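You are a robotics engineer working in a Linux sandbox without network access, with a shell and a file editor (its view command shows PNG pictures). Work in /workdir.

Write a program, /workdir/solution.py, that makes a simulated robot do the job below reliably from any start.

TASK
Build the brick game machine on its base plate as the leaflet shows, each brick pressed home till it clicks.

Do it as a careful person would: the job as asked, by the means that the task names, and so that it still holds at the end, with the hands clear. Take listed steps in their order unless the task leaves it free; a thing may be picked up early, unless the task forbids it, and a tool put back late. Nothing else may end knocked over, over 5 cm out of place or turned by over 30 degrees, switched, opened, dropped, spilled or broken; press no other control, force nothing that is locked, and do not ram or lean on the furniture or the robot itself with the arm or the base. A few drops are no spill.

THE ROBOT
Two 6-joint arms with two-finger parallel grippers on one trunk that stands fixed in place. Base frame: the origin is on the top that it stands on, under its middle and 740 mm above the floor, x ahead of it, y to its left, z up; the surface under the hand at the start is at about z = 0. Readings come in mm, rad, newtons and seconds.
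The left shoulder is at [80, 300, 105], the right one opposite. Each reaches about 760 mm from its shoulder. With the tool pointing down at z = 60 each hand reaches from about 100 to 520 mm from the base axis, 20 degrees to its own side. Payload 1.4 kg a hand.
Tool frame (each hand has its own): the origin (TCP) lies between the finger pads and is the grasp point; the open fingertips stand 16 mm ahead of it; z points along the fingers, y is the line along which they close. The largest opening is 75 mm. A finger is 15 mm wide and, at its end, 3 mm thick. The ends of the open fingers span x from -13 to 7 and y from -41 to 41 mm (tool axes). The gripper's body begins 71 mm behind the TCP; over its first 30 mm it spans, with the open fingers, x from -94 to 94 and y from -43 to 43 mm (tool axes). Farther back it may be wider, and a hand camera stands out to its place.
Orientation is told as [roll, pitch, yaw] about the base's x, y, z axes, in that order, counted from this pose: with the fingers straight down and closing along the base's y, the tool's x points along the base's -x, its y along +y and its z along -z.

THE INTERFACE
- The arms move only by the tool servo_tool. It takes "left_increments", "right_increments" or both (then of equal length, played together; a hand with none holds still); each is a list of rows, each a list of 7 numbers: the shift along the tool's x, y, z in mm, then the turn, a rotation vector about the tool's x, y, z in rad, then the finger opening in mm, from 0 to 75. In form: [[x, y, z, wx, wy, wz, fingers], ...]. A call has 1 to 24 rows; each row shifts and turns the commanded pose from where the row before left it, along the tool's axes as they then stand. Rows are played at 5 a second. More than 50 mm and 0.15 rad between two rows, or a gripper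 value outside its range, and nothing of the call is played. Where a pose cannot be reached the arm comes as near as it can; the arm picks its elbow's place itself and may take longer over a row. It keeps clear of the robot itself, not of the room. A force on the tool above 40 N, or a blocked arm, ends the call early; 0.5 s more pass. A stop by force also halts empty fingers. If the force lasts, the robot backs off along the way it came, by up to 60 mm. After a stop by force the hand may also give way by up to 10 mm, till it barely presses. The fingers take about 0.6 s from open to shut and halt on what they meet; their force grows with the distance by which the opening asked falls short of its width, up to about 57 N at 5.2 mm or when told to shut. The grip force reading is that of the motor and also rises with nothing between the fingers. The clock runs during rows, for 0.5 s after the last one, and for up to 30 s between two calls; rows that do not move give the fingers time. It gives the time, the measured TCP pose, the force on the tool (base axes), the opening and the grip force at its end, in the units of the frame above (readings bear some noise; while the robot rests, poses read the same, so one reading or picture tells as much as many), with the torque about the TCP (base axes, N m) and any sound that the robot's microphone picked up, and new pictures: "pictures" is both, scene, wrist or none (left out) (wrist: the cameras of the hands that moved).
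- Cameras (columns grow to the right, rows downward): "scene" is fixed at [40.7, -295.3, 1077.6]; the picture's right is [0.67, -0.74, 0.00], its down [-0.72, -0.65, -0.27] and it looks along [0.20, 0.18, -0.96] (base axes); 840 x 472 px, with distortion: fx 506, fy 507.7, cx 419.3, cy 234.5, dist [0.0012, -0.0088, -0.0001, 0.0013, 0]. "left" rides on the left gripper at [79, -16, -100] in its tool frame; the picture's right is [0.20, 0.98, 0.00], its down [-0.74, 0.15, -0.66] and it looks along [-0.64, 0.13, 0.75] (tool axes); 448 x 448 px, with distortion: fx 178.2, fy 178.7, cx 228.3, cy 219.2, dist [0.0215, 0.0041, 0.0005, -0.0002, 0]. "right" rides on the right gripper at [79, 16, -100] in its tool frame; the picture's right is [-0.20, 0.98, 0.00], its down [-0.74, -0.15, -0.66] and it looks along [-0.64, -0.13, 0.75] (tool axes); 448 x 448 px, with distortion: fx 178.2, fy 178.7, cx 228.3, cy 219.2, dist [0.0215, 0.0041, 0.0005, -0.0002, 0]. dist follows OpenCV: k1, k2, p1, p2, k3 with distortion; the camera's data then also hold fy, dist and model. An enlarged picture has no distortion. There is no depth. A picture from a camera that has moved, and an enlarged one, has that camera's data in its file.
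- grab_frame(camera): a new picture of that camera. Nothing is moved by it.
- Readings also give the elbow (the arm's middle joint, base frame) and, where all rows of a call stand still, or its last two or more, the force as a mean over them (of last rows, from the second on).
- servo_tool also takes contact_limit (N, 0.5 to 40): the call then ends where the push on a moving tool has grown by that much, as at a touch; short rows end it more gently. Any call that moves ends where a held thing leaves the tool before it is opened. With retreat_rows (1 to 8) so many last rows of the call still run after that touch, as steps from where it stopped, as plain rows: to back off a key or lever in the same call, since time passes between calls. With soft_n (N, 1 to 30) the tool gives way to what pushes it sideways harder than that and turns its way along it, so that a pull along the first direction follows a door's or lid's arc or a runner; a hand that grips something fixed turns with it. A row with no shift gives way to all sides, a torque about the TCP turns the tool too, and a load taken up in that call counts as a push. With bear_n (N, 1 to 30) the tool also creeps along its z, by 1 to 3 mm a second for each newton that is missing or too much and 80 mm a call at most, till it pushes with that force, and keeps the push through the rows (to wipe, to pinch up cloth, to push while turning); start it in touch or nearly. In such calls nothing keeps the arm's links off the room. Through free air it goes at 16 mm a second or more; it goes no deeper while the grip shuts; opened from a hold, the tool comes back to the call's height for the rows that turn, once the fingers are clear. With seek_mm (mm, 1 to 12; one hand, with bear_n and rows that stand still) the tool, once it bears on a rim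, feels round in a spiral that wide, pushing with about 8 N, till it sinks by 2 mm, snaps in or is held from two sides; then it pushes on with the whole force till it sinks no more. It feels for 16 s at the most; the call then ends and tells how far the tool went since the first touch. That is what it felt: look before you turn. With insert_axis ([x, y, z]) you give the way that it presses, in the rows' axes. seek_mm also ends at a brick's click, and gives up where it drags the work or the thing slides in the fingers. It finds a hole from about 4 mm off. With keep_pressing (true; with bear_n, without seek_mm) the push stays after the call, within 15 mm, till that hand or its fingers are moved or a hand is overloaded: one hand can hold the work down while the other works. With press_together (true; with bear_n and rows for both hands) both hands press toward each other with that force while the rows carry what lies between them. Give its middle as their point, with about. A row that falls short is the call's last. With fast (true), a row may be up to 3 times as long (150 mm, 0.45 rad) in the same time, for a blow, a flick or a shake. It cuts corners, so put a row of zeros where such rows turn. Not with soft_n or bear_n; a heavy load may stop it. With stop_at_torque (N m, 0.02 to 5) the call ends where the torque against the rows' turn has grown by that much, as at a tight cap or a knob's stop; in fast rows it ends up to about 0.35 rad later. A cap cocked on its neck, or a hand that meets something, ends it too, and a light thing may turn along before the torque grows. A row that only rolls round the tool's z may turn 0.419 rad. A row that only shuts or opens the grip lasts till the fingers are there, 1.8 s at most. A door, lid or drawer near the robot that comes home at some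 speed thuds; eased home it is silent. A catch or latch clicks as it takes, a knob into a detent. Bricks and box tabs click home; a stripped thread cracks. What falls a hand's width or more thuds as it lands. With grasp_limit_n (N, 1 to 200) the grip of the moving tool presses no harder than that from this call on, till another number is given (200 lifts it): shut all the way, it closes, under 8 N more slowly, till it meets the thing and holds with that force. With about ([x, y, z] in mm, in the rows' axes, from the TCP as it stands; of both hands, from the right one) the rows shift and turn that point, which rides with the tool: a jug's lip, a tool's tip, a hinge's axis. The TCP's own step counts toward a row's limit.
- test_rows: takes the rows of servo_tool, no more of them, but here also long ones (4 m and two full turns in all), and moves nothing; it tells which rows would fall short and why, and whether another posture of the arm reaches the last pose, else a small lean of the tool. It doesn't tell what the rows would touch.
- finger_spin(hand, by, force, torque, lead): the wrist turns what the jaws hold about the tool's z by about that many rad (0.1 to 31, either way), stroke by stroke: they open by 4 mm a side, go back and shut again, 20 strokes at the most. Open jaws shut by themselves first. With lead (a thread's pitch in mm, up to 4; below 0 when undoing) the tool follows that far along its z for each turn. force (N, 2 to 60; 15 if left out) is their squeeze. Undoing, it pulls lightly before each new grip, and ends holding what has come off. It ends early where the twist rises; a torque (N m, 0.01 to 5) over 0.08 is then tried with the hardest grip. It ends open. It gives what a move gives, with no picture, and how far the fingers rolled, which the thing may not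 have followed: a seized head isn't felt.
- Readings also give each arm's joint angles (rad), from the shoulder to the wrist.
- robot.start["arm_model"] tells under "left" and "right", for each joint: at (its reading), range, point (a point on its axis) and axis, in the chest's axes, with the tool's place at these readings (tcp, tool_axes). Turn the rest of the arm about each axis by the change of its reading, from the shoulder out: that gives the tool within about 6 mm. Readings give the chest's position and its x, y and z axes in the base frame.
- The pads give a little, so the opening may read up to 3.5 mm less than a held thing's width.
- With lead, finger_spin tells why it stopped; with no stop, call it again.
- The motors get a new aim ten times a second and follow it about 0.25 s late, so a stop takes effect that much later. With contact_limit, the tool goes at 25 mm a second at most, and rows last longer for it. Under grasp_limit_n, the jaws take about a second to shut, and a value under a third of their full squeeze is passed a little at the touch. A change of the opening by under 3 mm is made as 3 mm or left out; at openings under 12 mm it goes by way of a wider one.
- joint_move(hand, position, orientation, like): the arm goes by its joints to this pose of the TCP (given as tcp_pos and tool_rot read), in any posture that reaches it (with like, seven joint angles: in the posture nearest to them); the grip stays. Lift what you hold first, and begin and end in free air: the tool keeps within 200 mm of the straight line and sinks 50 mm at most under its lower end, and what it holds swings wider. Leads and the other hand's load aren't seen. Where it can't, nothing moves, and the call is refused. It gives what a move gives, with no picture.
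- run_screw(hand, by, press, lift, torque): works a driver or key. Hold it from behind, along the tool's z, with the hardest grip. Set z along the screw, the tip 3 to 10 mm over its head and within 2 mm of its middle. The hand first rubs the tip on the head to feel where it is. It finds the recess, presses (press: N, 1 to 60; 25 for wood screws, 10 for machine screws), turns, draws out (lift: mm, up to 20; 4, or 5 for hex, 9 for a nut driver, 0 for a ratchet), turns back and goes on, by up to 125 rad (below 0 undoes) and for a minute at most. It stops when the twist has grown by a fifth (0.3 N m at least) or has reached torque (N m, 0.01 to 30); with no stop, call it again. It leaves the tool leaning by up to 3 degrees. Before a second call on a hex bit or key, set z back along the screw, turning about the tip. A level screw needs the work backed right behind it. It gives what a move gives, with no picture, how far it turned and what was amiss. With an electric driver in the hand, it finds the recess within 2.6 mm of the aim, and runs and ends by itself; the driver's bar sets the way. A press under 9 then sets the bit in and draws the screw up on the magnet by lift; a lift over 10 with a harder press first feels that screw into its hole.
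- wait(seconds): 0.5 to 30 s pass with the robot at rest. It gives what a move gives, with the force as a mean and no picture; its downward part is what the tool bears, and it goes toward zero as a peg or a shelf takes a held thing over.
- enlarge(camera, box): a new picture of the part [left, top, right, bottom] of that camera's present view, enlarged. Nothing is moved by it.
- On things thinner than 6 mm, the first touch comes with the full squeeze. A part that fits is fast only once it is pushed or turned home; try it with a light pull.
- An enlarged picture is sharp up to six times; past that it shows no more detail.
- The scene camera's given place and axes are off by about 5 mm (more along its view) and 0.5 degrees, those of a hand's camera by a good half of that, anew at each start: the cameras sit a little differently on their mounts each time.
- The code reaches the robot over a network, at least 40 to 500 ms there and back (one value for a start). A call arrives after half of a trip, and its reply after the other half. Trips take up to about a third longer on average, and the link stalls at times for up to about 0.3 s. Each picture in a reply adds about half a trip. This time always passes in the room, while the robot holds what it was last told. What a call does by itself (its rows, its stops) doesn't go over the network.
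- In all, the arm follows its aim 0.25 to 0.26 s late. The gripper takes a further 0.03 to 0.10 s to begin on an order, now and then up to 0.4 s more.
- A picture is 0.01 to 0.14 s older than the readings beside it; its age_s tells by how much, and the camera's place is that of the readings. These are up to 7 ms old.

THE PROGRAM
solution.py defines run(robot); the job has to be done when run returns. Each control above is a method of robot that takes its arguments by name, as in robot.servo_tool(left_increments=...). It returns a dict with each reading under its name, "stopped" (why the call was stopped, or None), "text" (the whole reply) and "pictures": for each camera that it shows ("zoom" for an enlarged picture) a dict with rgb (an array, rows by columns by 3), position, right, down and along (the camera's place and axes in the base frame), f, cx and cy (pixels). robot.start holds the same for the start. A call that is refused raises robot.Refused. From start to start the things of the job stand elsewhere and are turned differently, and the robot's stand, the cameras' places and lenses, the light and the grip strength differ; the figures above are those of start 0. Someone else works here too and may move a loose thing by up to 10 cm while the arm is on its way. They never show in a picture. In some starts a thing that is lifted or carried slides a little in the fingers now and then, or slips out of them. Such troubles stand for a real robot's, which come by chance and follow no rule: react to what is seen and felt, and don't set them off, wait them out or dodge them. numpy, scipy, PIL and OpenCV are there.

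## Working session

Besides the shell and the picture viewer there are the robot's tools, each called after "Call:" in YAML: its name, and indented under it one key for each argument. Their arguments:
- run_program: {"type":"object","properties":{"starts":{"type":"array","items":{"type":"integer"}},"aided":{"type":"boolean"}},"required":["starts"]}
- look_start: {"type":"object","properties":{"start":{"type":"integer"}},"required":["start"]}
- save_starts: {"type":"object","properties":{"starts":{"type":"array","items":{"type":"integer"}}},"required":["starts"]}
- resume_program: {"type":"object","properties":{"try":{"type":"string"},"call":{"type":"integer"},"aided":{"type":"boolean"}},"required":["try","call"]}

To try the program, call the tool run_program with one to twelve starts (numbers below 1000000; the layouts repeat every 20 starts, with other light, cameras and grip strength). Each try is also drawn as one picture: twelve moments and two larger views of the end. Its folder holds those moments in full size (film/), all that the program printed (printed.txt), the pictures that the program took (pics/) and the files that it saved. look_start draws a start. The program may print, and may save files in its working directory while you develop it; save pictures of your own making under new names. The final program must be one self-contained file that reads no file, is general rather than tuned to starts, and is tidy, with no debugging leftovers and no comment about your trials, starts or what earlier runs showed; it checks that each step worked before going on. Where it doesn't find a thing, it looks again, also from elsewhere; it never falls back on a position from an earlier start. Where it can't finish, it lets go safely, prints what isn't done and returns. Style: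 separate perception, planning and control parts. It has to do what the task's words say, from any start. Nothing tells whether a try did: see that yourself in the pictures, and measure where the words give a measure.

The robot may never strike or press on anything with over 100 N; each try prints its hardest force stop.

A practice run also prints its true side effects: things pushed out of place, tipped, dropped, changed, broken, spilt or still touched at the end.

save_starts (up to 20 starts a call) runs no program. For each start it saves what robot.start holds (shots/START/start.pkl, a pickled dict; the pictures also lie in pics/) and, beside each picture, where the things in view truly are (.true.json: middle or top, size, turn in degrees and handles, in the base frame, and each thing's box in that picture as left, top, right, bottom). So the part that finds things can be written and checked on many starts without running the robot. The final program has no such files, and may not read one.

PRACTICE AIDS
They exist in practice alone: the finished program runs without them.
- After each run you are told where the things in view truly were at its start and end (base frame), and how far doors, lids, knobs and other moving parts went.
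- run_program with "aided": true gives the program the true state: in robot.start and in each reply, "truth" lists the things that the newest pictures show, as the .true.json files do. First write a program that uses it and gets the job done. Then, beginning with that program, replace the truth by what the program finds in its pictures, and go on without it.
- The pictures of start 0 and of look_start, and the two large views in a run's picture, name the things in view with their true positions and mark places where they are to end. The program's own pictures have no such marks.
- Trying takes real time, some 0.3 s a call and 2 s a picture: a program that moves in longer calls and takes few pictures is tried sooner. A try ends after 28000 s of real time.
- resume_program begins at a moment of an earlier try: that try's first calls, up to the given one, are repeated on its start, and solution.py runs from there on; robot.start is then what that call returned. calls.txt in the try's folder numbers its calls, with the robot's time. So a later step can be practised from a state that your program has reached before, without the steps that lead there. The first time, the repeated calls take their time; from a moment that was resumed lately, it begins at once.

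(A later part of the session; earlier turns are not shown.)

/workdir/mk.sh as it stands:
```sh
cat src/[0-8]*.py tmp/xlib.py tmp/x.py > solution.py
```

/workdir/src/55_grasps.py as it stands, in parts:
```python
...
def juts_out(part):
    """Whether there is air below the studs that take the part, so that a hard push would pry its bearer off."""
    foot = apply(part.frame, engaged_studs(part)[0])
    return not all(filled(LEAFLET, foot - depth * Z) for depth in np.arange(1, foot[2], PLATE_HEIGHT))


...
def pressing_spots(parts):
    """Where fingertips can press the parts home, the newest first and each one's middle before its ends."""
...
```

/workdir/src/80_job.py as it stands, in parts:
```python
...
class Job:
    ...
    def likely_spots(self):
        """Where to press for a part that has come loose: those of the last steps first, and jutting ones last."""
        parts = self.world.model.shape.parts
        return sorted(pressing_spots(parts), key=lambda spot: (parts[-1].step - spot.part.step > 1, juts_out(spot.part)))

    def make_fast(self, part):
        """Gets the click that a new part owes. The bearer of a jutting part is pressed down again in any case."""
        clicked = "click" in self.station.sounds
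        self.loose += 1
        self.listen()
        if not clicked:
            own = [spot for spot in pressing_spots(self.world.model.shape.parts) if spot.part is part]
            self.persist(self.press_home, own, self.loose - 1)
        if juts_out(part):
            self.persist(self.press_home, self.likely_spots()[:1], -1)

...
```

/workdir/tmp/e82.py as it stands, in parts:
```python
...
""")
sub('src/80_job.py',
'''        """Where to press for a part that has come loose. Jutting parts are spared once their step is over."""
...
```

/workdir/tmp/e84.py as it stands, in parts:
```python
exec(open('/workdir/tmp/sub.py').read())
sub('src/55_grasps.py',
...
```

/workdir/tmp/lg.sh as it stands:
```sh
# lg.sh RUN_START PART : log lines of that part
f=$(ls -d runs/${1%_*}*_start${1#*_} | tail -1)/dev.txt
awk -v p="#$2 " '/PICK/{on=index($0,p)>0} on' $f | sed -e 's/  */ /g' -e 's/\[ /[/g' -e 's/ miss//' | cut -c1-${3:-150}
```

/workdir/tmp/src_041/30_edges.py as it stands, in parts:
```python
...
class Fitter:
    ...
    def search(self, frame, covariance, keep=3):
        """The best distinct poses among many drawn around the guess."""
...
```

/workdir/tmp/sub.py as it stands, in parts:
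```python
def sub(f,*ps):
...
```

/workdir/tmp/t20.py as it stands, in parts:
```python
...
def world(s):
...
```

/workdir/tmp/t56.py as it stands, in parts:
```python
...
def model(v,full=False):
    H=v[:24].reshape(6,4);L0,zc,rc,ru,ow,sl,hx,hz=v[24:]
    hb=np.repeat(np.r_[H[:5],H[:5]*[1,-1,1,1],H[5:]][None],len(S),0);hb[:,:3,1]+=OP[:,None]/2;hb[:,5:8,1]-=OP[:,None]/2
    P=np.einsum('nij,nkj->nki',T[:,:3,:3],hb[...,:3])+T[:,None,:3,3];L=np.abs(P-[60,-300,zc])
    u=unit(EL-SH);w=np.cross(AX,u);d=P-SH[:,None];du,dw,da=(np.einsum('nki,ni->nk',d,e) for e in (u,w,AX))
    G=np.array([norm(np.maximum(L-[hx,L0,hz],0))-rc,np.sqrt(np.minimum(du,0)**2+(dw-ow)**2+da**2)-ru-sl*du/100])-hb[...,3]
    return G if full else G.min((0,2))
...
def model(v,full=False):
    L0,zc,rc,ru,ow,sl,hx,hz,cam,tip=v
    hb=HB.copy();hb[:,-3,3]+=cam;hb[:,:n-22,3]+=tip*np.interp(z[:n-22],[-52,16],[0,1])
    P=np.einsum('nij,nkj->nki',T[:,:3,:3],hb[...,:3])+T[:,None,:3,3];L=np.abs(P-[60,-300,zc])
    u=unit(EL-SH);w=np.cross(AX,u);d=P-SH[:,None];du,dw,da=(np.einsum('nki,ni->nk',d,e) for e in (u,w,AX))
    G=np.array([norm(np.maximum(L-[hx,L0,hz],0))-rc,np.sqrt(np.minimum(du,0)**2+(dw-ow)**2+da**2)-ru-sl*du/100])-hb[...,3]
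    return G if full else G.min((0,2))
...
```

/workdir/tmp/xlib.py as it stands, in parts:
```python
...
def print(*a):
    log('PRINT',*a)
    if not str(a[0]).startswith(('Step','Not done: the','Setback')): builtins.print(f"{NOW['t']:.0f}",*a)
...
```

```bash
cd /workdir && python3 - <<'E'
exec(open('/workdir/tmp/sub.py').read())
sub('src/80_job.py',
('        """Where to press for a part that has come loose','\n    def make_fast'),
'''        """Where to press for a part that has come loose. Jutting parts come last, as they lever on their bearer."""
        return sorted(pressing_spots(self.world.model.shape.parts), key=lambda spot: juts_out(spot.part))
''')
E
sed -n 110,122p src/80_job.py; sh mk.sh; rm -rf tmp/src_046; cp -r src tmp/src_046; df -h /workdir | tail -1
```

```text
            self.listen()
        return True

    def likely_spots(self):
        """Where to press for a part that has come loose. Jutting parts come last, as they lever on their bearer."""
        return sorted(pressing_spots(self.world.model.shape.parts), key=lambda spot: juts_out(spot.part))

    def make_fast(self, part):
        """Gets the click that a new part owes. The bearer of a jutting part is pressed down again in any case."""
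        clicked = "click" in self.station.sounds
        self.loose += 1
        self.listen()
        if not clicked:
/dev/vda        252G  8.0G   74G  10% /
```

Call:
run_program:
  starts: [600,605,607,610,613,615,617,618,604,619,603,616]

```text
start 600: the program ran to its end; ended at 2242 s after 1519 calls; force stops 0; side effects: none; picture: runs/046_start600/film.png
truly, at the start (base frame, mm): grey base plate middle [312.0, -235.0, 14.0], turned -80.0 degrees; purple two-by-four brick middle [379.0, 136.0, 21.0], turned 146.0 degrees; purple two-by-four brick middle [501.0, 166.0, 21.0], turned -173.0 degrees; black two-by-two brick middle [336.0, -119.0, 21.0], turned 75.0 degrees; purple two-by-four brick middle [506.0, 18.0, 21.0], turned 79.0 degrees; purple one-by-two brick middle [89.0, -455.0, 12.0], turned 110.0 degrees; purple one-by-two brick middle [200.0, -288.0, 8.0], turned -95.0 degrees; purple two-by-four brick middle [486.0, -87.0, 21.0], turned -148.0 degrees; purple two-by-four brick middle [216.0, 164.0, 17.0], turned -91.0 degrees; purple one-by-four brick middle [229.0, -538.0, 21.0], turned 55.0 degrees; teal two-by-four sloped brick middle [368.0, -458.0, 21.0], turned 128.0 degrees; black two-by-four building plate middle [387.0, -106.0, 14.0], turned -88.0 degrees; red round brick middle [211.0, 17.0, 8.0], turned 88.0 degrees; white one-by-two building plate middle [156.0, -57.0, 5.0], turned -43.0 degrees; teal two-by-four brick middle [371.0, -546.0, 21.0], turned -122.0 degrees; yellow two-by-four brick middle [474.0, -476.0, 21.0], turned 86.0 degrees
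truly, at the end (base frame, mm): grey base plate middle [318.0, -229.0, 14.0], turned -79.0 degrees; purple two-by-four brick middle [302.0, -232.0, 27.0], turned 101.0 degrees; purple two-by-four brick middle [321.0, -245.0, 66.0], turned -169.0 degrees; black two-by-two brick middle [302.0, -232.0, 46.0], turned 101.0 degrees; purple two-by-four brick middle [334.0, -226.0, 46.0], turned 101.0 degrees; purple one-by-two brick middle [298.0, -209.0, 46.0], turned 11.0 degrees; purple one-by-two brick middle [307.0, -256.0, 46.0], turned 11.0 degrees; purple two-by-four brick middle [334.0, -226.0, 27.0], turned -79.0 degrees; purple two-by-four brick middle [315.0, -213.0, 66.0], turned -169.0 degrees; purple one-by-four brick middle [342.0, -224.0, 123.0], turned 101.0 degrees; teal two-by-four sloped brick middle [318.0, -229.0, 85.0], turned -169.0 degrees; black two-by-four building plate middle [286.0, -235.0, 78.0], turned -79.0 degrees; red round brick middle [274.0, -213.0, 91.0], turned -123.0 degrees; white one-by-two building plate middle [282.0, -252.0, 85.0], turned -79.0 degrees; teal two-by-four brick middle [334.0, -226.0, 104.0], turned -79.0 degrees; purple one-by-four brick middle [342.0, -224.0, 85.0], turned 101.0 degrees
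built 17 t 2241 cpu 279

start 605: the program ran to its end; ended at 1761 s after 1399 calls; force stops 0; side effects: none; picture: runs/046_start605/film.png
truly, at the start (base frame, mm): grey base plate middle [318.0, 129.0, 14.0], turned -75.0 degrees; purple two-by-four brick middle [338.0, 477.0, 21.0], turned -67.0 degrees; purple two-by-four brick middle [346.0, 247.0, 21.0], turned -149.0 degrees; black two-by-two brick middle [490.0, 382.0, 16.0], turned 90.0 degrees; purple two-by-four brick middle [335.0, 378.0, 21.0], turned 37.0 degrees; purple one-by-two brick middle [90.0, -126.0, 12.0], turned -175.0 degrees; purple one-by-two brick middle [98.0, -48.0, 12.0], turned -1.0 degrees; purple two-by-four brick middle [454.0, 214.0, 21.0], turned -125.0 degrees; purple two-by-four brick middle [239.0, 484.0, 21.0], turned 179.0 degrees; purple one-by-four brick middle [241.0, -182.0, 21.0], turned -68.0 degrees; teal two-by-four sloped brick middle [343.0, -267.0, 21.0], turned -124.0 degrees; black two-by-four building plate middle [336.0, -65.0, 14.0], turned -88.0 degrees; red round brick middle [140.0, 156.0, 12.0], turned -12.0 degrees; white one-by-two building plate middle [166.0, 299.0, 11.0], turned 58.0 degrees; teal two-by-four brick middle [312.0, -177.0, 21.0], turned -119.0 degrees; purple one-by-four brick middle [187.0, 130.0, 21.0], turned -105.0 degrees
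truly, at the end (base frame, mm): grey base plate middle [343.0, 140.0, 14.0], turned -77.0 degrees; purple two-by-four brick middle [328.0, 137.0, 27.0], turned -77.0 degrees; purple two-by-four brick middle [359.0, 144.0, 46.0], turned 103.0 degrees; black two-by-two brick middle [328.0, 137.0, 46.0], turned -167.0 degrees; purple two-by-four brick middle [359.0, 144.0, 27.0], turned -77.0 degrees; purple one-by-two brick middle [322.0, 160.0, 46.0], turned 13.0 degrees; purple two-by-four brick middle [347.0, 125.0, 66.0], turned -167.0 degrees; purple two-by-four brick middle [340.0, 156.0, 66.0], turned -167.0 degrees; purple one-by-four brick middle [367.0, 146.0, 123.0], turned -77.0 degrees; teal two-by-four sloped brick middle [343.0, 140.0, 85.0], turned -167.0 degrees; black two-by-four building plate middle [312.0, 133.0, 78.0], turned -77.0 degrees; red round brick middle [299.0, 155.0, 91.0], turned 89.0 degrees; white one-by-two building plate middle [308.0, 116.0, 85.0], turned -77.0 degrees; teal two-by-four brick middle [359.0, 144.0, 104.0], turned -77.0 degrees; purple one-by-four brick middle [367.0, 146.0, 85.0], turned -77.0 degrees; yellow two-by-four brick middle [344.0, 141.0, 123.0], turned -77.0 degrees
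built 17 t 1761 cpu 183

start 607: the program ran to its end; ended at 1369 s after 1075 calls; force stops 0; side effects: none; picture: runs/046_start607/film.png
truly, at the start (base frame, mm): grey base plate middle [383.0, 57.0, 14.0], turned -72.0 degrees; purple two-by-four brick middle [446.0, 385.0, 21.0], turned 73.0 degrees; purple two-by-four brick middle [336.0, 501.0, 16.0], turned 178.0 degrees; black two-by-two brick middle [375.0, 184.0, 21.0], turned 111.0 degrees; purple two-by-four brick middle [482.0, 464.0, 21.0], turned 151.0 degrees; purple one-by-two brick middle [132.0, 6.0, 12.0], turned -158.0 degrees; purple two-by-four brick middle [474.0, 280.0, 21.0], turned 66.0 degrees; purple two-by-four brick middle [351.0, 297.0, 21.0], turned -132.0 degrees; purple one-by-four brick middle [111.0, -152.0, 12.0], turned -98.0 degrees; teal two-by-four sloped brick middle [445.0, -173.0, 21.0], turned -172.0 degrees; black two-by-four building plate middle [378.0, -66.0, 14.0], turned -89.0 degrees; red round brick middle [227.0, 112.0, 21.0], turned 77.0 degrees; white one-by-two building plate middle [245.0, 34.0, 14.0], turned -85.0 degrees; teal two-by-four brick middle [314.0, -65.0, 21.0], turned 92.0 degrees; purple one-by-four brick middle [233.0, 160.0, 21.0], turned 166.0 degrees; yellow two-by-four brick middle [331.0, -232.0, 21.0], turned 155.0 degrees
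truly, at the end (base frame, mm): grey base plate middle [382.0, 60.0, 14.0], turned -72.0 degrees; purple two-by-four brick middle [397.0, 65.0, 46.0], turned -72.0 degrees; purple two-by-four brick middle [387.0, 45.0, 66.0], turned 18.0 degrees; black two-by-two brick middle [367.0, 55.0, 46.0], turned 108.0 degrees; purple two-by-four brick middle [397.0, 65.0, 27.0], turned 108.0 degrees; purple two-by-four brick middle [377.0, 75.0, 66.0], turned 18.0 degrees; purple two-by-four brick middle [367.0, 55.0, 27.0], turned -72.0 degrees; black two-by-four building plate middle [352.0, 50.0, 78.0], turned -72.0 degrees; red round brick middle [336.0, 70.0, 91.0], turned 119.0 degrees; white one-by-two building plate middle [349.0, 32.0, 85.0], turned -72.0 degrees; purple one-by-four brick middle [405.0, 67.0, 85.0], turned 108.0 degrees; yellow two-by-four brick middle [382.0, 60.0, 123.0], turned 108.0 degrees; purple two-by-four building plate middle [397.0, 65.0, 136.0], turned 108.0 degrees; beige project board middle [370.0, 85.0, 5.0], turned -91.0 degrees
built 17 t 1369 cpu 149

start 610: the program ran to its end; ended at 1847 s after 1437 calls; force stops 0; side effects: none; picture: runs/046_start610/film.png
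truly, at the start (base frame, mm): grey base plate middle [349.0, -151.0, 14.0], turned -106.0 degrees; purple two-by-four brick middle [539.0, 191.0, 18.0], turned -43.0 degrees; purple two-by-four brick middle [314.0, 91.0, 21.0], turned 52.0 degrees; black two-by-two brick middle [269.0, 275.0, 21.0], turned -37.0 degrees; purple two-by-four brick middle [503.0, 275.0, 21.0], turned -19.0 degrees; purple one-by-two brick middle [215.0, -193.0, 18.0], turned 144.0 degrees; purple two-by-four brick middle [446.0, -5.0, 21.0], turned -127.0 degrees; purple two-by-four brick middle [407.0, 293.0, 19.0], turned 96.0 degrees; purple one-by-four brick middle [211.0, -354.0, 18.0], turned -162.0 degrees; teal two-by-four sloped brick middle [312.0, -401.0, 21.0], turned -177.0 degrees; black two-by-four building plate middle [443.0, -359.0, 14.0], turned -84.0 degrees; red round brick middle [197.0, 86.0, 12.0], turned 88.0 degrees; white one-by-two building plate middle [102.0, 147.0, 5.0], turned -172.0 degrees; teal two-by-four brick middle [365.0, -52.0, 21.0], turned -165.0 degrees; purple one-by-four brick middle [145.0, 44.0, 12.0], turned 134.0 degrees; yellow two-by-four brick middle [375.0, -398.0, 21.0], turned 96.0 degrees
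truly, at the end (base frame, mm): grey base plate middle [358.0, -142.0, 14.0], turned -105.0 degrees; purple two-by-four brick middle [354.0, -157.0, 66.0], turned -15.0 degrees; purple two-by-four brick middle [373.0, -146.0, 27.0], turned 75.0 degrees; black two-by-two brick middle [342.0, -137.0, 46.0], turned -105.0 degrees; purple two-by-four brick middle [373.0, -146.0, 46.0], turned -105.0 degrees; purple one-by-two brick middle [349.0, -114.0, 46.0], turned 165.0 degrees; purple one-by-two brick middle [336.0, -161.0, 46.0], turned 165.0 degrees; purple two-by-four brick middle [342.0, -137.0, 27.0], turned -105.0 degrees; purple two-by-four brick middle [362.0, -126.0, 66.0], turned -15.0 degrees; purple one-by-four brick middle [381.0, -148.0, 123.0], turned -105.0 degrees; teal two-by-four sloped brick middle [358.0, -142.0, 85.0], turned 165.0 degrees; black two-by-four building plate middle [327.0, -133.0, 78.0], turned -105.0 degrees; red round brick middle [326.0, -108.0, 91.0], turned 166.0 degrees; white one-by-two building plate middle [315.0, -147.0, 85.0], turned 74.0 degrees; teal two-by-four brick middle [373.0, -146.0, 104.0], turned -105.0 degrees; purple one-by-four brick middle [381.0, -148.0, 85.0], turned 75.0 degrees
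1847 Not done: 1 of the parts were not heard to click
built 17 t 1847 cpu 199

start 613: the program ran to its end; ended at 2302 s after 1366 calls; force stops 0; side effects: none; picture: runs/046_start613/film.png
truly, at the start (base frame, mm): grey base plate middle [399.0, 40.0, 14.0], turned -32.0 degrees; purple two-by-four brick middle [330.0, 429.0, 21.0], turned -58.0 degrees; purple two-by-four brick middle [394.0, 280.0, 21.0], turned 76.0 degrees; black two-by-two brick middle [325.0, 324.0, 21.0], turned -135.0 degrees; purple two-by-four brick middle [247.0, 432.0, 21.0], turned -155.0 degrees; purple one-by-two brick middle [215.0, -273.0, 17.0], turned -33.0 degrees; purple one-by-two brick middle [205.0, -91.0, 8.0], turned 59.0 degrees; purple two-by-four brick middle [485.0, 227.0, 21.0], turned -4.0 degrees; purple two-by-four brick middle [489.0, 410.0, 21.0], turned -135.0 degrees; purple one-by-four brick middle [235.0, -338.0, 21.0], turned 79.0 degrees; teal two-by-four sloped brick middle [320.0, -214.0, 21.0], turned 0.0 degrees; black two-by-four building plate middle [432.0, -225.0, 14.0], turned 180.0 degrees; red round brick middle [309.0, 197.0, 21.0], turned 166.0 degrees; white one-by-two building plate middle [200.0, 160.0, 5.0], turned 30.0 degrees; teal two-by-four brick middle [321.0, -116.0, 21.0], turned 93.0 degrees; purple one-by-four brick middle [279.0, 153.0, 21.0], turned -22.0 degrees
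truly, at the end (base frame, mm): grey base plate middle [396.0, 37.0, 14.0], turned -32.0 degrees; purple two-by-four brick middle [410.0, 28.0, 27.0], turned -122.0 degrees; purple two-by-four brick middle [383.0, 45.0, 27.0], turned 58.0 degrees; black two-by-two brick middle [383.0, 45.0, 46.0], turned -122.0 degrees; purple two-by-four brick middle [388.0, 23.0, 66.0], turned -32.0 degrees; purple one-by-two brick middle [370.0, 25.0, 46.0], turned -32.0 degrees; purple two-by-four brick middle [410.0, 28.0, 46.0], turned -122.0 degrees; purple two-by-four brick middle [405.0, 50.0, 66.0], turned 148.0 degrees; purple one-by-four brick middle [417.0, 24.0, 85.0], turned -122.0 degrees; teal two-by-four sloped brick middle [396.0, 36.0, 85.0], turned 148.0 degrees; black two-by-four building plate middle [369.0, 53.0, 78.0], turned -122.0 degrees; red round brick middle [375.0, 78.0, 91.0], turned -176.0 degrees; white one-by-two building plate middle [354.0, 44.0, 85.0], turned 58.0 degrees; teal two-by-four brick middle [410.0, 28.0, 104.0], turned 58.0 degrees; purple one-by-four brick middle [417.0, 24.0, 123.0], turned 58.0 degrees; yellow two-by-four brick middle [397.0, 36.0, 123.0], turned -122.0 degrees
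built 17 t 2302 cpu 195

start 615: the program ran to its end; ended at 1442 s after 1147 calls; force stops 0; side effects: none; picture: runs/046_start615/film.png
truly, at the start (base frame, mm): grey base plate middle [349.0, 38.0, 14.0], turned 94.0 degrees; purple two-by-four brick middle [529.0, 269.0, 20.0], turned -13.0 degrees; purple two-by-four brick middle [385.0, 379.0, 21.0], turned -17.0 degrees; black two-by-two brick middle [372.0, 125.0, 21.0], turned 55.0 degrees; purple two-by-four brick middle [383.0, 282.0, 21.0], turned 41.0 degrees; purple one-by-two brick middle [288.0, -392.0, 21.0], turned 28.0 degrees; purple one-by-two brick middle [156.0, 140.0, 12.0], turned -151.0 degrees; purple two-by-four brick middle [460.0, -23.0, 21.0], turned -61.0 degrees; purple two-by-four brick middle [398.0, 186.0, 21.0], turned -167.0 degrees; purple one-by-four brick middle [228.0, -357.0, 21.0], turned -99.0 degrees; teal two-by-four sloped brick middle [317.0, -291.0, 21.0], turned -5.0 degrees; black two-by-four building plate middle [360.0, -176.0, 14.0], turned -143.0 degrees; red round brick middle [141.0, 232.0, 12.0], turned -72.0 degrees; white one-by-two building plate middle [187.0, 0.0, 5.0], turned -112.0 degrees; teal two-by-four brick middle [370.0, -258.0, 21.0], turned -80.0 degrees; purple one-by-four brick middle [217.0, 193.0, 19.0], turned 22.0 degrees
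truly, at the end (base frame, mm): grey base plate middle [357.0, 40.0, 14.0], turned 96.0 degrees; purple two-by-four brick middle [358.0, 24.0, 66.0], turned -174.0 degrees; purple two-by-four brick middle [373.0, 42.0, 27.0], turned -84.0 degrees; black two-by-two brick middle [341.0, 38.0, 46.0], turned 96.0 degrees; purple two-by-four brick middle [373.0, 42.0, 46.0], turned -84.0 degrees; purple one-by-two brick middle [338.0, 62.0, 46.0], turned -174.0 degrees; purple two-by-four brick middle [341.0, 38.0, 27.0], turned -84.0 degrees; purple two-by-four brick middle [355.0, 56.0, 66.0], turned -174.0 degrees; purple one-by-four brick middle [381.0, 42.0, 85.0], turned 96.0 degrees; teal two-by-four sloped brick middle [357.0, 40.0, 85.0], turned -174.0 degrees; black two-by-four building plate middle [325.0, 37.0, 78.0], turned -84.0 degrees; red round brick middle [315.0, 60.0, 91.0], turned 164.0 degrees; white one-by-two building plate middle [319.0, 20.0, 85.0], turned -84.0 degrees; teal two-by-four brick middle [373.0, 42.0, 104.0], turned -84.0 degrees; purple one-by-four brick middle [381.0, 43.0, 123.0], turned -84.0 degrees; yellow two-by-four brick middle [357.0, 40.0, 123.0], turned 96.0 degrees
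built 17 t 1442 cpu 174

start 617: the program ran to its end; ended at 1961 s after 1371 calls; force stops 0; side effects: none; picture: runs/046_start617/film.png
truly, at the start (base frame, mm): grey base plate middle [371.0, -239.0, 14.0], turned 160.0 degrees; purple two-by-four brick middle [338.0, 85.0, 21.0], turned -150.0 degrees; purple two-by-four brick middle [451.0, 192.0, 19.0], turned -65.0 degrees; black two-by-two brick middle [314.0, -114.0, 21.0], turned -57.0 degrees; purple two-by-four brick middle [516.0, 83.0, 21.0], turned 101.0 degrees; purple one-by-two brick middle [309.0, -589.0, 21.0], turned 92.0 degrees; purple one-by-two brick middle [277.0, -394.0, 21.0], turned -106.0 degrees; purple two-by-four brick middle [498.0, -55.0, 21.0], turned 77.0 degrees; purple two-by-four brick middle [260.0, 212.0, 17.0], turned -45.0 degrees; purple one-by-four brick middle [119.0, -494.0, 12.0], turned 75.0 degrees; teal two-by-four sloped brick middle [459.0, -472.0, 21.0], turned 173.0 degrees; black two-by-four building plate middle [336.0, -373.0, 14.0], turned 73.0 degrees; red round brick middle [209.0, 122.0, 8.0], turned 90.0 degrees; white one-by-two building plate middle [191.0, -91.0, 5.0], turned 87.0 degrees; teal two-by-four brick middle [404.0, -59.0, 21.0], turned -3.0 degrees; purple one-by-four brick middle [209.0, 34.0, 18.0], turned 138.0 degrees
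truly, at the end (base frame, mm): grey base plate middle [370.0, -240.0, 14.0], turned 159.0 degrees; purple two-by-four brick middle [385.0, -246.0, 27.0], turned -111.0 degrees; purple two-by-four brick middle [364.0, -255.0, 66.0], turned -21.0 degrees; black two-by-two brick middle [355.0, -235.0, 46.0], turned -111.0 degrees; purple two-by-four brick middle [385.0, -246.0, 46.0], turned 69.0 degrees; purple one-by-two brick middle [364.0, -212.0, 46.0], turned 159.0 degrees; purple one-by-two brick middle [347.0, -257.0, 46.0], turned -20.0 degrees; purple two-by-four brick middle [355.0, -235.0, 27.0], turned 69.0 degrees; purple one-by-four brick middle [393.0, -249.0, 85.0], turned -111.0 degrees; teal two-by-four sloped brick middle [370.0, -240.0, 85.0], turned 159.0 degrees; black two-by-four building plate middle [340.0, -229.0, 78.0], turned 70.0 degrees; red round brick middle [341.0, -203.0, 91.0], turned 26.0 degrees; white one-by-two building plate middle [327.0, -241.0, 85.0], turned 70.0 degrees; teal two-by-four brick middle [385.0, -246.0, 104.0], turned 69.0 degrees; purple one-by-four brick middle [393.0, -248.0, 123.0], turned 69.0 degrees; yellow two-by-four brick middle [370.0, -240.0, 123.0], turned -111.0 degrees
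built 17 t 1961 cpu 239

start 618: the program ran to its end; ended at 1325 s after 1082 calls; force stops 0; side effects: none; picture: runs/046_start618/film.png
truly, at the start (base frame, mm): grey base plate middle [272.0, -10.0, 14.0], turned 105.0 degrees; purple two-by-four brick middle [268.0, 194.0, 21.0], turned 41.0 degrees; purple two-by-four brick middle [423.0, 291.0, 21.0], turned -172.0 degrees; black two-by-two brick middle [348.0, 171.0, 21.0], turned 120.0 degrees; purple two-by-four brick middle [341.0, 287.0, 21.0], turned 113.0 degrees; purple one-by-two brick middle [250.0, -364.0, 21.0], turned -106.0 degrees; purple one-by-two brick middle [61.0, -126.0, 12.0], turned -17.0 degrees; purple two-by-four brick middle [431.0, 169.0, 21.0], turned -170.0 degrees; purple two-by-four brick middle [313.0, 376.0, 20.0], turned -69.0 degrees; purple one-by-four brick middle [184.0, -303.0, 21.0], turned 110.0 degrees; teal two-by-four sloped brick middle [312.0, -354.0, 21.0], turned 139.0 degrees; black two-by-four building plate middle [435.0, -291.0, 14.0], turned -22.0 degrees; red round brick middle [164.0, 219.0, 12.0], turned 19.0 degrees; white one-by-two building plate middle [130.0, 153.0, 5.0], turned -73.0 degrees; teal two-by-four brick middle [277.0, -189.0, 21.0], turned -50.0 degrees; purple one-by-four brick middle [189.0, 137.0, 21.0], turned 83.0 degrees
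truly, at the end (base frame, mm): grey base plate middle [276.0, -5.0, 14.0], turned 106.0 degrees; purple two-by-four brick middle [292.0, 0.0, 27.0], turned -74.0 degrees; purple two-by-four brick middle [272.0, 10.0, 66.0], turned -164.0 degrees; black two-by-two brick middle [261.0, -9.0, 46.0], turned -164.0 degrees; purple two-by-four brick middle [292.0, 0.0, 46.0], turned 106.0 degrees; purple two-by-four brick middle [261.0, -9.0, 27.0], turned -74.0 degrees; purple two-by-four brick middle [281.0, -20.0, 66.0], turned -164.0 degrees; teal two-by-four sloped brick middle [277.0, -5.0, 85.0], turned -164.0 degrees; black two-by-four building plate middle [246.0, -14.0, 78.0], turned 106.0 degrees; red round brick middle [231.0, 7.0, 91.0], turned 60.0 degrees; white one-by-two building plate middle [243.0, -31.0, 85.0], turned -74.0 degrees; yellow two-by-four brick middle [277.0, -5.0, 123.0], turned -74.0 degrees; purple two-by-four building plate middle [292.0, -1.0, 136.0], turned -74.0 degrees; beige project board middle [325.0, -29.0, 5.0], turned -90.0 degrees
built 17 t 1325 cpu 169

start 604: the program ran to its end; ended at 1629 s after 1187 calls; force stops 0; side effects: none; picture: runs/046_start604/film.png
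truly, at the start (base frame, mm): grey base plate middle [381.0, -220.0, 14.0], turned -79.0 degrees; purple two-by-four brick middle [344.0, 196.0, 17.0], turned -180.0 degrees; purple two-by-four brick middle [508.0, 108.0, 21.0], turned -21.0 degrees; black two-by-two brick middle [340.0, 131.0, 21.0], turned 77.0 degrees; purple two-by-four brick middle [457.0, 201.0, 18.0], turned 73.0 degrees; purple one-by-two brick middle [94.0, -429.0, 12.0], turned 9.0 degrees; purple two-by-four brick middle [489.0, -247.0, 21.0], turned -84.0 degrees; purple two-by-four brick middle [363.0, -84.0, 21.0], turned 48.0 degrees; purple one-by-four brick middle [151.0, -543.0, 12.0], turned 91.0 degrees; teal two-by-four sloped brick middle [418.0, -545.0, 21.0], turned -175.0 degrees; black two-by-four building plate middle [383.0, -462.0, 14.0], turned 125.0 degrees; red round brick middle [113.0, -54.0, 12.0], turned 41.0 degrees; white one-by-two building plate middle [154.0, -9.0, 5.0], turned -173.0 degrees; teal two-by-four brick middle [359.0, -343.0, 21.0], turned 89.0 degrees; purple one-by-four brick middle [270.0, -56.0, 21.0], turned -108.0 degrees; yellow two-by-four brick middle [347.0, -557.0, 21.0], turned -9.0 degrees
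truly, at the end (base frame, mm): grey base plate middle [387.0, -216.0, 14.0], turned -82.0 degrees; purple two-by-four brick middle [384.0, -200.0, 66.0], turned -172.0 degrees; purple two-by-four brick middle [389.0, -232.0, 66.0], turned 8.0 degrees; black two-by-two brick middle [371.0, -218.0, 46.0], turned 8.0 degrees; purple two-by-four brick middle [402.0, -213.0, 46.0], turned 98.0 degrees; purple one-by-two brick middle [367.0, -194.0, 46.0], turned -172.0 degrees; purple one-by-two brick middle [374.0, -242.0, 46.0], turned 9.0 degrees; purple two-by-four brick middle [371.0, -218.0, 27.0], turned -82.0 degrees; purple two-by-four brick middle [402.0, -213.0, 27.0], turned 98.0 degrees; purple one-by-four brick middle [410.0, -212.0, 85.0], turned 98.0 degrees; teal two-by-four sloped brick middle [387.0, -216.0, 85.0], turned -172.0 degrees; black two-by-four building plate middle [355.0, -220.0, 78.0], turned 98.0 degrees; red round brick middle [343.0, -198.0, 91.0], turned -59.0 degrees; white one-by-two building plate middle [349.0, -237.0, 85.0], turned 98.0 degrees; teal two-by-four brick middle [402.0, -213.0, 104.0], turned 98.0 degrees; purple one-by-four brick middle [410.0, -212.0, 123.0], turned -82.0 degrees
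built 17 t 1629 cpu 190

start 619: the program ran to its end; ended at 1308 s after 1133 calls; force stops 0; side effects: none; picture: runs/046_start619/film.png
truly, at the start (base frame, mm): grey base plate middle [366.0, 6.0, 14.0], turned 68.0 degrees; purple two-by-four brick middle [426.0, 350.0, 21.0], turned -15.0 degrees; purple two-by-four brick middle [238.0, 382.0, 21.0], turned 162.0 degrees; black two-by-two brick middle [313.0, 110.0, 21.0], turned 118.0 degrees; purple two-by-four brick middle [500.0, 312.0, 21.0], turned -110.0 degrees; purple one-by-two brick middle [302.0, -390.0, 21.0], turned -2.0 degrees; purple one-by-two brick middle [240.0, 25.0, 21.0], turned 174.0 degrees; purple two-by-four brick middle [508.0, 31.0, 21.0], turned 114.0 degrees; purple two-by-four brick middle [322.0, 204.0, 21.0], turned 92.0 degrees; purple one-by-four brick middle [209.0, -234.0, 12.0], turned -86.0 degrees; teal two-by-four sloped brick middle [319.0, -286.0, 21.0], turned -26.0 degrees; black two-by-four building plate middle [466.0, -260.0, 14.0], turned 15.0 degrees; red round brick middle [114.0, 186.0, 12.0], turned 128.0 degrees; white one-by-two building plate middle [170.0, -126.0, 5.0], turned -71.0 degrees; teal two-by-four brick middle [363.0, -165.0, 21.0], turned -78.0 degrees; purple one-by-four brick middle [239.0, 129.0, 21.0], turned -125.0 degrees
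truly, at the end (base frame, mm): grey base plate middle [367.0, 4.0, 14.0], turned 67.0 degrees; purple two-by-four brick middle [382.0, -2.0, 46.0], turned -113.0 degrees; purple two-by-four brick middle [353.0, 11.0, 27.0], turned 67.0 degrees; black two-by-two brick middle [353.0, 11.0, 46.0], turned 67.0 degrees; purple two-by-four brick middle [382.0, -2.0, 27.0], turned 67.0 degrees; purple one-by-two brick middle [343.0, -12.0, 46.0], turned 158.0 degrees; purple two-by-four brick middle [361.0, -10.0, 66.0], turned -23.0 degrees; purple two-by-four brick middle [374.0, 19.0, 66.0], turned 157.0 degrees; purple one-by-four brick middle [390.0, -5.0, 123.0], turned -113.0 degrees; teal two-by-four sloped brick middle [367.0, 4.0, 85.0], turned 157.0 degrees; black two-by-four building plate middle [338.0, 17.0, 78.0], turned 67.0 degrees; red round brick middle [340.0, 42.0, 91.0], turned 32.0 degrees; white one-by-two building plate middle [324.0, 5.0, 85.0], turned 67.0 degrees; teal two-by-four brick middle [382.0, -2.0, 104.0], turned -113.0 degrees; purple one-by-four brick middle [390.0, -5.0, 85.0], turned -113.0 degrees; yellow two-by-four brick middle [368.0, 4.0, 123.0], turned -113.0 degrees
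built 17 t 1308 cpu 153

start 603: the program ran to its end; ended at 1852 s after 1287 calls; force stops 0; side effects: none; picture: runs/046_start603/film.png
truly, at the start (base frame, mm): grey base plate middle [350.0, -5.0, 14.0], turned -88.0 degrees; purple two-by-four brick middle [339.0, 236.0, 21.0], turned 172.0 degrees; purple two-by-four brick middle [227.0, 385.0, 17.0], turned 90.0 degrees; black two-by-two brick middle [289.0, 382.0, 21.0], turned 41.0 degrees; purple two-by-four brick middle [408.0, 120.0, 21.0], turned -87.0 degrees; purple one-by-two brick middle [263.0, -259.0, 21.0], turned -163.0 degrees; purple one-by-two brick middle [191.0, 2.0, 12.0], turned -19.0 degrees; purple two-by-four brick middle [462.0, 34.0, 21.0], turned -89.0 degrees; purple two-by-four brick middle [536.0, 321.0, 21.0], turned -127.0 degrees; purple one-by-four brick middle [252.0, -371.0, 21.0], turned -110.0 degrees; teal two-by-four sloped brick middle [478.0, -283.0, 21.0], turned 144.0 degrees; black two-by-four building plate middle [399.0, -180.0, 14.0], turned 173.0 degrees; red round brick middle [268.0, 81.0, 21.0], turned 113.0 degrees; white one-by-two building plate middle [228.0, 269.0, 11.0], turned 159.0 degrees; teal two-by-four brick middle [396.0, -124.0, 21.0], turned 173.0 degrees; purple one-by-four brick middle [188.0, 148.0, 12.0], turned -109.0 degrees
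truly, at the end (base frame, mm): grey base plate middle [354.0, -4.0, 14.0], turned -87.0 degrees; purple two-by-four brick middle [370.0, -3.0, 27.0], turned 93.0 degrees; purple two-by-four brick middle [355.0, -20.0, 66.0], turned -177.0 degrees; black two-by-two brick middle [338.0, -5.0, 46.0], turned 3.0 degrees; purple two-by-four brick middle [338.0, -5.0, 27.0], turned -87.0 degrees; purple two-by-four brick middle [353.0, 12.0, 66.0], turned 3.0 degrees; purple two-by-four brick middle [370.0, -3.0, 46.0], turned 93.0 degrees; purple one-by-four brick middle [378.0, -2.0, 85.0], turned 93.0 degrees; teal two-by-four sloped brick middle [354.0, -4.0, 85.0], turned -177.0 degrees; black two-by-four building plate middle [322.0, -6.0, 78.0], turned 93.0 degrees; red round brick middle [313.0, 18.0, 91.0], turned 49.0 degrees; white one-by-two building plate middle [315.0, -22.0, 85.0], turned 93.0 degrees; teal two-by-four brick middle [370.0, -3.0, 104.0], turned -87.0 degrees; purple one-by-four brick middle [378.0, -2.0, 123.0], turned -87.0 degrees; yellow two-by-four brick middle [354.0, -4.0, 123.0], turned -87.0 degrees; purple two-by-four building plate middle [370.0, -3.0, 136.0], turned -87.0 degrees
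built 17 t 1852 cpu 189

start 616: the program ran to its end; ended at 2537 s after 1456 calls; force stops 0; side effects: none; picture: runs/046_start616/film.png
truly, at the start (base frame, mm): grey base plate middle [265.0, -69.0, 14.0], turned -111.0 degrees; purple two-by-four brick middle [398.0, 352.0, 17.0], turned 9.0 degrees; purple two-by-four brick middle [277.0, 342.0, 19.0], turned 125.0 degrees; black two-by-two brick middle [274.0, -167.0, 21.0], turned -117.0 degrees; purple two-by-four brick middle [465.0, 215.0, 21.0], turned -3.0 degrees; purple one-by-two brick middle [211.0, -308.0, 21.0], turned -97.0 degrees; purple one-by-two brick middle [161.0, -268.0, 17.0], turned 149.0 degrees; purple two-by-four brick middle [409.0, 101.0, 21.0], turned 129.0 degrees; purple two-by-four brick middle [272.0, 154.0, 21.0], turned 92.0 degrees; purple one-by-four brick middle [154.0, -437.0, 8.0], turned 78.0 degrees; teal two-by-four sloped brick middle [434.0, -305.0, 21.0], turned 84.0 degrees; black two-by-four building plate middle [286.0, -331.0, 14.0], turned 91.0 degrees; red round brick middle [147.0, 53.0, 8.0], turned 88.0 degrees; white one-by-two building plate middle [165.0, -5.0, 11.0], turned 132.0 degrees; teal two-by-four brick middle [371.0, -404.0, 21.0], turned -123.0 degrees; purple one-by-four brick middle [131.0, 103.0, 12.0], turned 3.0 degrees
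truly, at the end (base frame, mm): grey base plate middle [271.0, -65.0, 14.0], turned -111.0 degrees; purple two-by-four brick middle [265.0, -79.0, 66.0], turned 159.0 degrees; purple two-by-four brick middle [277.0, -50.0, 66.0], turned -21.0 degrees; purple two-by-four brick middle [286.0, -70.0, 46.0], turned -111.0 degrees; purple one-by-two brick middle [247.0, -81.0, 46.0], turned -21.0 degrees; purple two-by-four brick middle [286.0, -70.0, 27.0], turned 69.0 degrees; purple two-by-four brick middle [256.0, -59.0, 27.0], turned 69.0 degrees; teal two-by-four sloped brick middle [271.0, -65.0, 85.0], turned 159.0 degrees; black two-by-four building plate middle [241.0, -53.0, 78.0], turned 69.0 degrees; red round brick middle [242.0, -28.0, 91.0], turned -162.0 degrees; white one-by-two building plate middle [228.0, -65.0, 85.0], turned -111.0 degrees; teal two-by-four brick middle [286.0, -70.0, 104.0], turned -111.0 degrees; yellow two-by-four brick middle [271.0, -65.0, 123.0], turned -111.0 degrees; purple two-by-four building plate middle [286.0, -70.0, 136.0], turned -111.0 degrees; beige project board middle [325.0, -65.0, 5.0], turned -90.0 degrees
built 17 t 2536 cpu 376
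```

```bash
cd /workdir; python3 tmp/sm.py 046 | sed -E 's/ [0-9]+[LR][0-9]+p+C(p*|F)(f!)?( |$)/ /g; s/ [0-9]+[LR][0-9]+p+C(p*|F)(f!)?( |$)/ /g; s/ [0-9]+[LR][0-9]+p+C(p*|F)(f!)?( |$)/ /g; s/ [0-9]+[LR][0-9]+p+C(p*|F)(f!)?( |$)/ /g; s/ [0-9]+[LR]> / /g'
```

```text
046_600: 2R5pppppp3ppppCF 4R3pppp4pppp3ppppp3px3pppppp3pppppppp15{black 2x2 brick does not go on} 4R5pppp6pppp3pppppCF 5R> 5R5pppp3Cpp 6L>(look) 12R5p4pppppCFf! 13R>{closed} 13R>(look){lie} 17R3ppppCF(insp) T 2233
046_603: 12L> 12R5Xpf!f!CFf!f!f!x3CF(insp) 17L5ppCpp(insp) T 1838
046_604: 5R> 6R>(look) 8L> 11R4pppp3ppCpp 12R4p5ppppCf! 13R3p4pCppf! . 17R4pppCp(insp) T 1607
046_605: 4L15{black 2x2 brick pushes model a} 12L3X1p{a part of model has come loose}CF(insp) 12L{fingers did not come into line} 12L8p4ppppCFf! 13L3p8ppppCFf! 17L3ppppCF(insp) T 1741
046_607: 4L(look){lie} 17L5ppCpp(insp) T 1360
046_610: 7L5ppppf!f!f!x3f!f!(insp) 12R4X1p{a part of model has come loose}CF(insp) 12R5p3ppppCppf! 17R5pppppCF(insp){noclick} T 1847
046_613: 2L7ppp3pppCpp 6R> 7LX3C1ppCpp(insp) 10R> 12L{fingers did not come into line} 12L{fingers did not come into line} 12L1X6ppppf!CFCF(insp) 13L4p4pp3ppCppf! 17L5ppCpp(insp) T 2289
046_615: 10R> 11R5pppp6ppppCF 12R{fingers did not come into line} 12R{sight} 12L3X1ppCppCF(insp) 13L4p3pCppf! 17L4ppCpp(insp) T 1422
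046_616: 1L6ppCpXpCF(insp) . 6R> 6R4pppp4ppppp7ppCpp 10R(look){lie} 13L>{closed} 13L>{closed} 13R> 13L5p5ppCppf! 15R> 17L3pppCpp(insp) T 2521
046_617: 5R{fingers did not come into line} 8L> 8R6ppp4ppCpp 10R(look){lie} . 11R5pppp6ppppCF 12R5XXp{a part of model has come loose}CF(insp) 13R4Cppf! 17R6X1pCppCF(insp) T 1949
046_618: 12L> 13L4p4pCppf! 15R6pppppC2pppp 17L5ppppCF(insp) T 1313
046_619: 1L(look){lie} 4L5pppp5pppp3ppppp3ppCpp 11R4pppp5ppppCF 17L5ppCpp(insp) T 1295
```

```bash
cd /workdir && sh tmp/lg.sh 046_610 7 125 | grep -v ' tip [0-9]\.\| tip 1\| tip 2' | sed -n '5,19p'; sh tmp/lg.sh 046_610 7 125 | grep FINGERTIP | tail -5; echo; sh tmp/lg.sh 046_618 15 125 | tail -16
```

```text
[669 c501 v148] appro 0 [-4.53 -4.84 33.97 0.57 -0.33 -0.63] 0.80 0.73 F [-6.3 11.6 -4.4] W [360. -136.4 52.7] [0.7 -0.8] d0.
[675 c507 v149] land 0 [0.95 0.69 5.53 0.28 0.2 0.16] 0.78 0.71 F [-3.7 5.9 -0.6] W [358.5 -137.6 54.6] [0.6 -0.5] d0.0
[677 c509 v150] land 0 [-1.05 1.35 4.62 0. 0.27 0.03] 0.77 0.72 F [0.3 -1.1 -0.1] W [358.7 -137.3 52.9] [0.6 -0.7] d-0.0
[678 c511 v151] land 0 [-0.08 0.38 6.14 -0.35 0.01 0.04] 0.76 0.69 F [-2.2 4.4 -1.4] W [358.5 -137.4 53.2] [0.5 -0.7] d-0.0
[680 c513 v152] land 0 [-0.07 0.08 6.14 -0.54 -0. 0.24] 0.78 0.70 F [-2.2 4.4 -1.4] W [358.7 -137.1 53.1] [0.5 -0.7] d-0.0
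[682 c516 v153] land 0 [0.06 -0.24 3.71 -0.32 0.17 -0.05] 0.78 0.72 F [-1.7 5.1 -0.3] W [357.5 -137.1 52.7] [0.5 -0.7] d0.1
[685 c518 v154] push 3.5 [0.05 -0.27 3.67 -0.37 0.22 -0.06] 0.76 0.71 F [-2.6 6.6 3.1] W [357.2 -137.1 52.5] [0.4 -0.8] d-0.1
[687 c520 v155] push 17.0 [-0.01 -0.19 2.72 -0.25 0.22 -0.09] 0.79 0.73 F [-1.6 2.2 17.2] W [355.2 -136. 49.5] [0.1 -1.4] d0.
[689 c522 v156] push 22.0 [-0.06 -0.21 0.04 0.08 0.33 0.06] 0.76 0.75 F [-3.6 5.4 21.5] W [353.3 -134.5 47.5] [-0.3 -1.8] d-0
[692 c525 v158] obser 27.0 [-0.08 -0.17 -0. -0.07 0.63 0.21] 0.80 0.75 F [-3.1 6.3 24.6] W [352.1 -133. 40.7] [-1.1 -2.3] d-0
[692 c525 v158] push 0 [-0.08 -0.17 -0. -0.07 0.63 0.21] 0.80 0.75 F [-3.1 6.3 24.6] W [352.1 -133. 40.7] [-1.1 -2.3] d-0.2
[701 c532 v158] SEATED purple 2x4 brick
[727 c549 v159] tip 34.0 F [-5.6 4.8 32.6] [-20.1 -5.2 51.2]
[735 c555 v159] FINGERTIP purple 2x4 brick [-16. 0. 68.] False
[756 c568 v160] tip 34.0 F [-9.3 8.7 31.2] [-18. -22. 49.8]
[910 c674 v165] FINGERTIP purple 1x2 brick [24. -16. 49.] False
[935 c692 v166] FINGERTIP purple 1x2 brick [24. -24. 49.] False
[961 c710 v167] FINGERTIP purple 1x2 brick [24. -8. 49.] False
[987 c727 v168] FINGERTIP black 2x2 brick [8. -16. 49.] False
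[1018 c747 v169] FINGERTIP purple 2x4 brick [16. 16. 49.] False

[1126 c918 v262] land 0 [-0.02 0.32 4.8 -0.67 -0.78 0.04] 0.60 0.62 F [-2.6 -2.1 1.1] W [298.9 6. 110.8] [-0.3 -0.6] d-0.5
[1128 c920 v263] push 3.5 [-0.02 0.36 4.81 -0.52 -0.75 0.02] 0.61 0.62 F [-1.7 -1.3 1.5] W [298.5 6. 110.6] [-0.2 -0.5] d-0.3
[1130 c922 v264] push 9.0 [0.02 0.34 4.85 -0.63 -0.71 -0.03] 0.62 0.62 F [-3.7 -3.1 7.8] W [298.5 4.8 109.3] [0.2 -0.7] d-0.3
[1133 c924 v265] push 12.0 [0.06 0.52 4.77 -0.51 -0.74 -0.16] 0.61 0.62 F [-4. -3.7 11.3] W [297.5 4.5 108.8] [0.3 -0.9] d-0.
[1135 c926 v266] push 15.0 [0.03 0.33 4.58 -1.08 -0.92 0.07] 0.60 0.62 F [-3.4 -2.5 14.1] W [297.3 3.8 108.3] [0.4 -1. ] d-0.
[1137 c928 v267] push 18.0 [0.05 0.23 4.53 -1.26 -1.12 0.04] 0.62 0.62 F [-2. -2.6 17.9] W [297. 3.5 107.5] [0.6 -1.2] d-0.1
[1139 c929 v267] HEARD click | ['put_on', 'relax']
[1143 c932 v267] offset [0. -0.3] after [0.04 0.23]
[1143 c933 v268] land 0 [0.25 -0.51 0.74 -0.71 -0.34 -0.4 ] 0.61 0.62 F [4.3 3.4 -1.8] W [298.4 4.8 113.9] [-0.5 0. ] d0.1
[1144 c935 v269] land 0 [0.09 -0.19 0.78 -0.21 -0.21 0.25] 0.64 0.63 F [-3.4 -3.1 -0.4] W [298.5 4.9 110.7] [-0.3 -0.4] d1.1
[1147 c937 v270] push 3.5 [0.11 -0.12 0.79 -0.02 -0.16 0.24] 0.65 0.63 F [-3.5 -2.3 3.7] W [298.1 4.7 110. ] [-0.2 -0.6] d1.2
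[1149 c939 v271] push 9.0 [0.13 -0.18 0.75 -0.1 -0.28 0.31] 0.63 0.63 F [-3.8 -4.5 7.9] W [297.7 3.7 108.8] [0.2 -0.8] d1.1
[1151 c941 v272] push 12.0 [0.12 -0.17 0.78 -0.17 -0.19 0.25] 0.65 0.63 F [-2.7 -2.2 10.9] W [297.2 3.4 108.3] [0.3 -0.8] d1.
[1154 c943 v273] push 15.0 [0.09 -0.03 0.75 -0.02 -0.19 0.1 ] 0.64 0.64 F [-3.4 -2.3 13.8] W [297.1 2.4 107.8] [0.5 -1. ] d1.
[1160 c948 v273] SEATED purple 1x4 brick
[1160 c948 v273] PRINT Step 10: the purple 1x4 brick is on
```

```bash
cd /workdir && cat > tmp/t92.py <<'E'
import glob,re
rows=[]
for f in sorted(glob.glob('runs/04[016]_*/dev.txt')):
    L=[re.sub(r'\s+',' ',l).replace('[ ','[') for l in open(f) if l.startswith('[')]
    part=None;how='';pick=None;done=False;last=None;n=0;f11=[];t11=0
    for l in L:
        t=int(l[1:].split()[0])
        if 'PICK' in l:
            part=int(re.search(r'#(\d+)',l)[1])
            if part==12 and l.strip().endswith('None'): pick=re.search(r'(left|right).*facing (\d) pitch (\S+) studs (\w)',l).groups()
        if part==11 and 'HEARD click' in l: how='tip' if 'fingertips' in l else 'grip';t11=t
        if part==12 and not done:
            if 'HEARD pop' in l: rows.append((1,f[5:8]+f[14:17],how,*pick,t-t11,n,l.split('|')[1].strip()[2:7],last));done=True
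            elif 'SEATED' in l: rows.append((0,f[5:8]+f[14:17],how,*pick,t-t11,n));done=True
            elif 'miss' in l: last=re.search(r'miss (\[.*?\])',l)[1];n+='push 3.5' in l
for r in sorted(rows):print(*r)
E
python3 tmp/t92.py
```

```text
0 040400 grip right 3 -0.15 T 65 1
0 040405 tip left 3 -0.30 T 143 2
0 040407 grip left 3 -0.15 T 62 1
0 040409 grip right 1 -0.15 T 108 1
0 040410 grip right 1 -0.30 T 86 1
0 040412 tip right 1 -0.30 T 90 2
0 040413 grip left 3 -0.15 T 110 1
0 040415 grip right 3 -0.30 T 94 2
0 040417 tip right 3 -0.15 T 59 1
0 040418 grip left 1 -0.30 T 115 1
0 041501 tip right 3 -0.15 T 130 2
0 041503 grip left 3 -0.30 T 133 2
0 041504 grip right 1 -0.30 T 90 2
0 041508 tip right 1 -0.30 T 100 1
0 041509 grip right 1 -0.15 T 135 1
0 041511 grip left 3 -0.30 T 176 1
0 041516 tip right 1 -0.30 T 119 1
0 046600 grip right 3 -0.15 T 86 2
0 046604 grip right 1 -0.30 T 84 2
0 046607 grip right 3 -0.30 T 62 1
0 046616 tip left 3 -0.30 T 143 1
0 046618 grip left 1 -0.30 T 105 1
0 046619 tip left 1 -0.15 T 65 1
1 040406 grip right 1 -0.15 T 94 0 lower [0.13 0.45 7.19 1.78 0.89 -0.49]
1 040414 grip right 3 -0.15 T 115 0 lower [0.39 -0.09 6.79 -0.99 -0.76 1.06]
1 041502 tip right 3 -0.15 T 55 0 nudge [-0.42 -1.56 7.61 -0.52 0.52 -0.42]
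1 041506 grip right 3 -0.15 T 164 2 push' [-0. -0.02 0.11 1.05 0.19 0.02]
1 041512 tip right 1 -0.30 T 69 3 push' [0.26 0.41 4.04 -0.54 0.97 -0.24]
1 041514 tip right 3 -0.15 T 134 1 nudge [2.14 1.77 11.49 -1.67 -0.58 -0.01]
1 041519 grip left 1 -0.15 T 68 0 push' [0.16 0.36 4.4 0.13 -0.06 0.09]
1 046603 grip right 1 -0.30 T 96 0 push' [-0.27 -0.42 3.91 0.3 0.36 0.02]
1 046605 tip left 3 -0.30 T 98 0 lower [-0.45 -0.22 6.91 -0.53 0.52 -0.06]
1 046610 grip right 1 -0.30 T 47 0 lower [-0.16 0.61 8.18 1.11 0.37 -0.01]
1 046613 grip left 3 -0.15 T 164 0 nudge [1.89 -3.27 8.79 -0.39 -0.27 -0.11]
1 046615 tip left 3 -0.15 T 92 0 lower [-0.14 -0.03 7.15 -0.88 -0.14 0.55]
1 046617 grip right 3 -0.15 T 76 0 push' [0.06 -0.55 4.36 -0.05 0.05 0.97]
```

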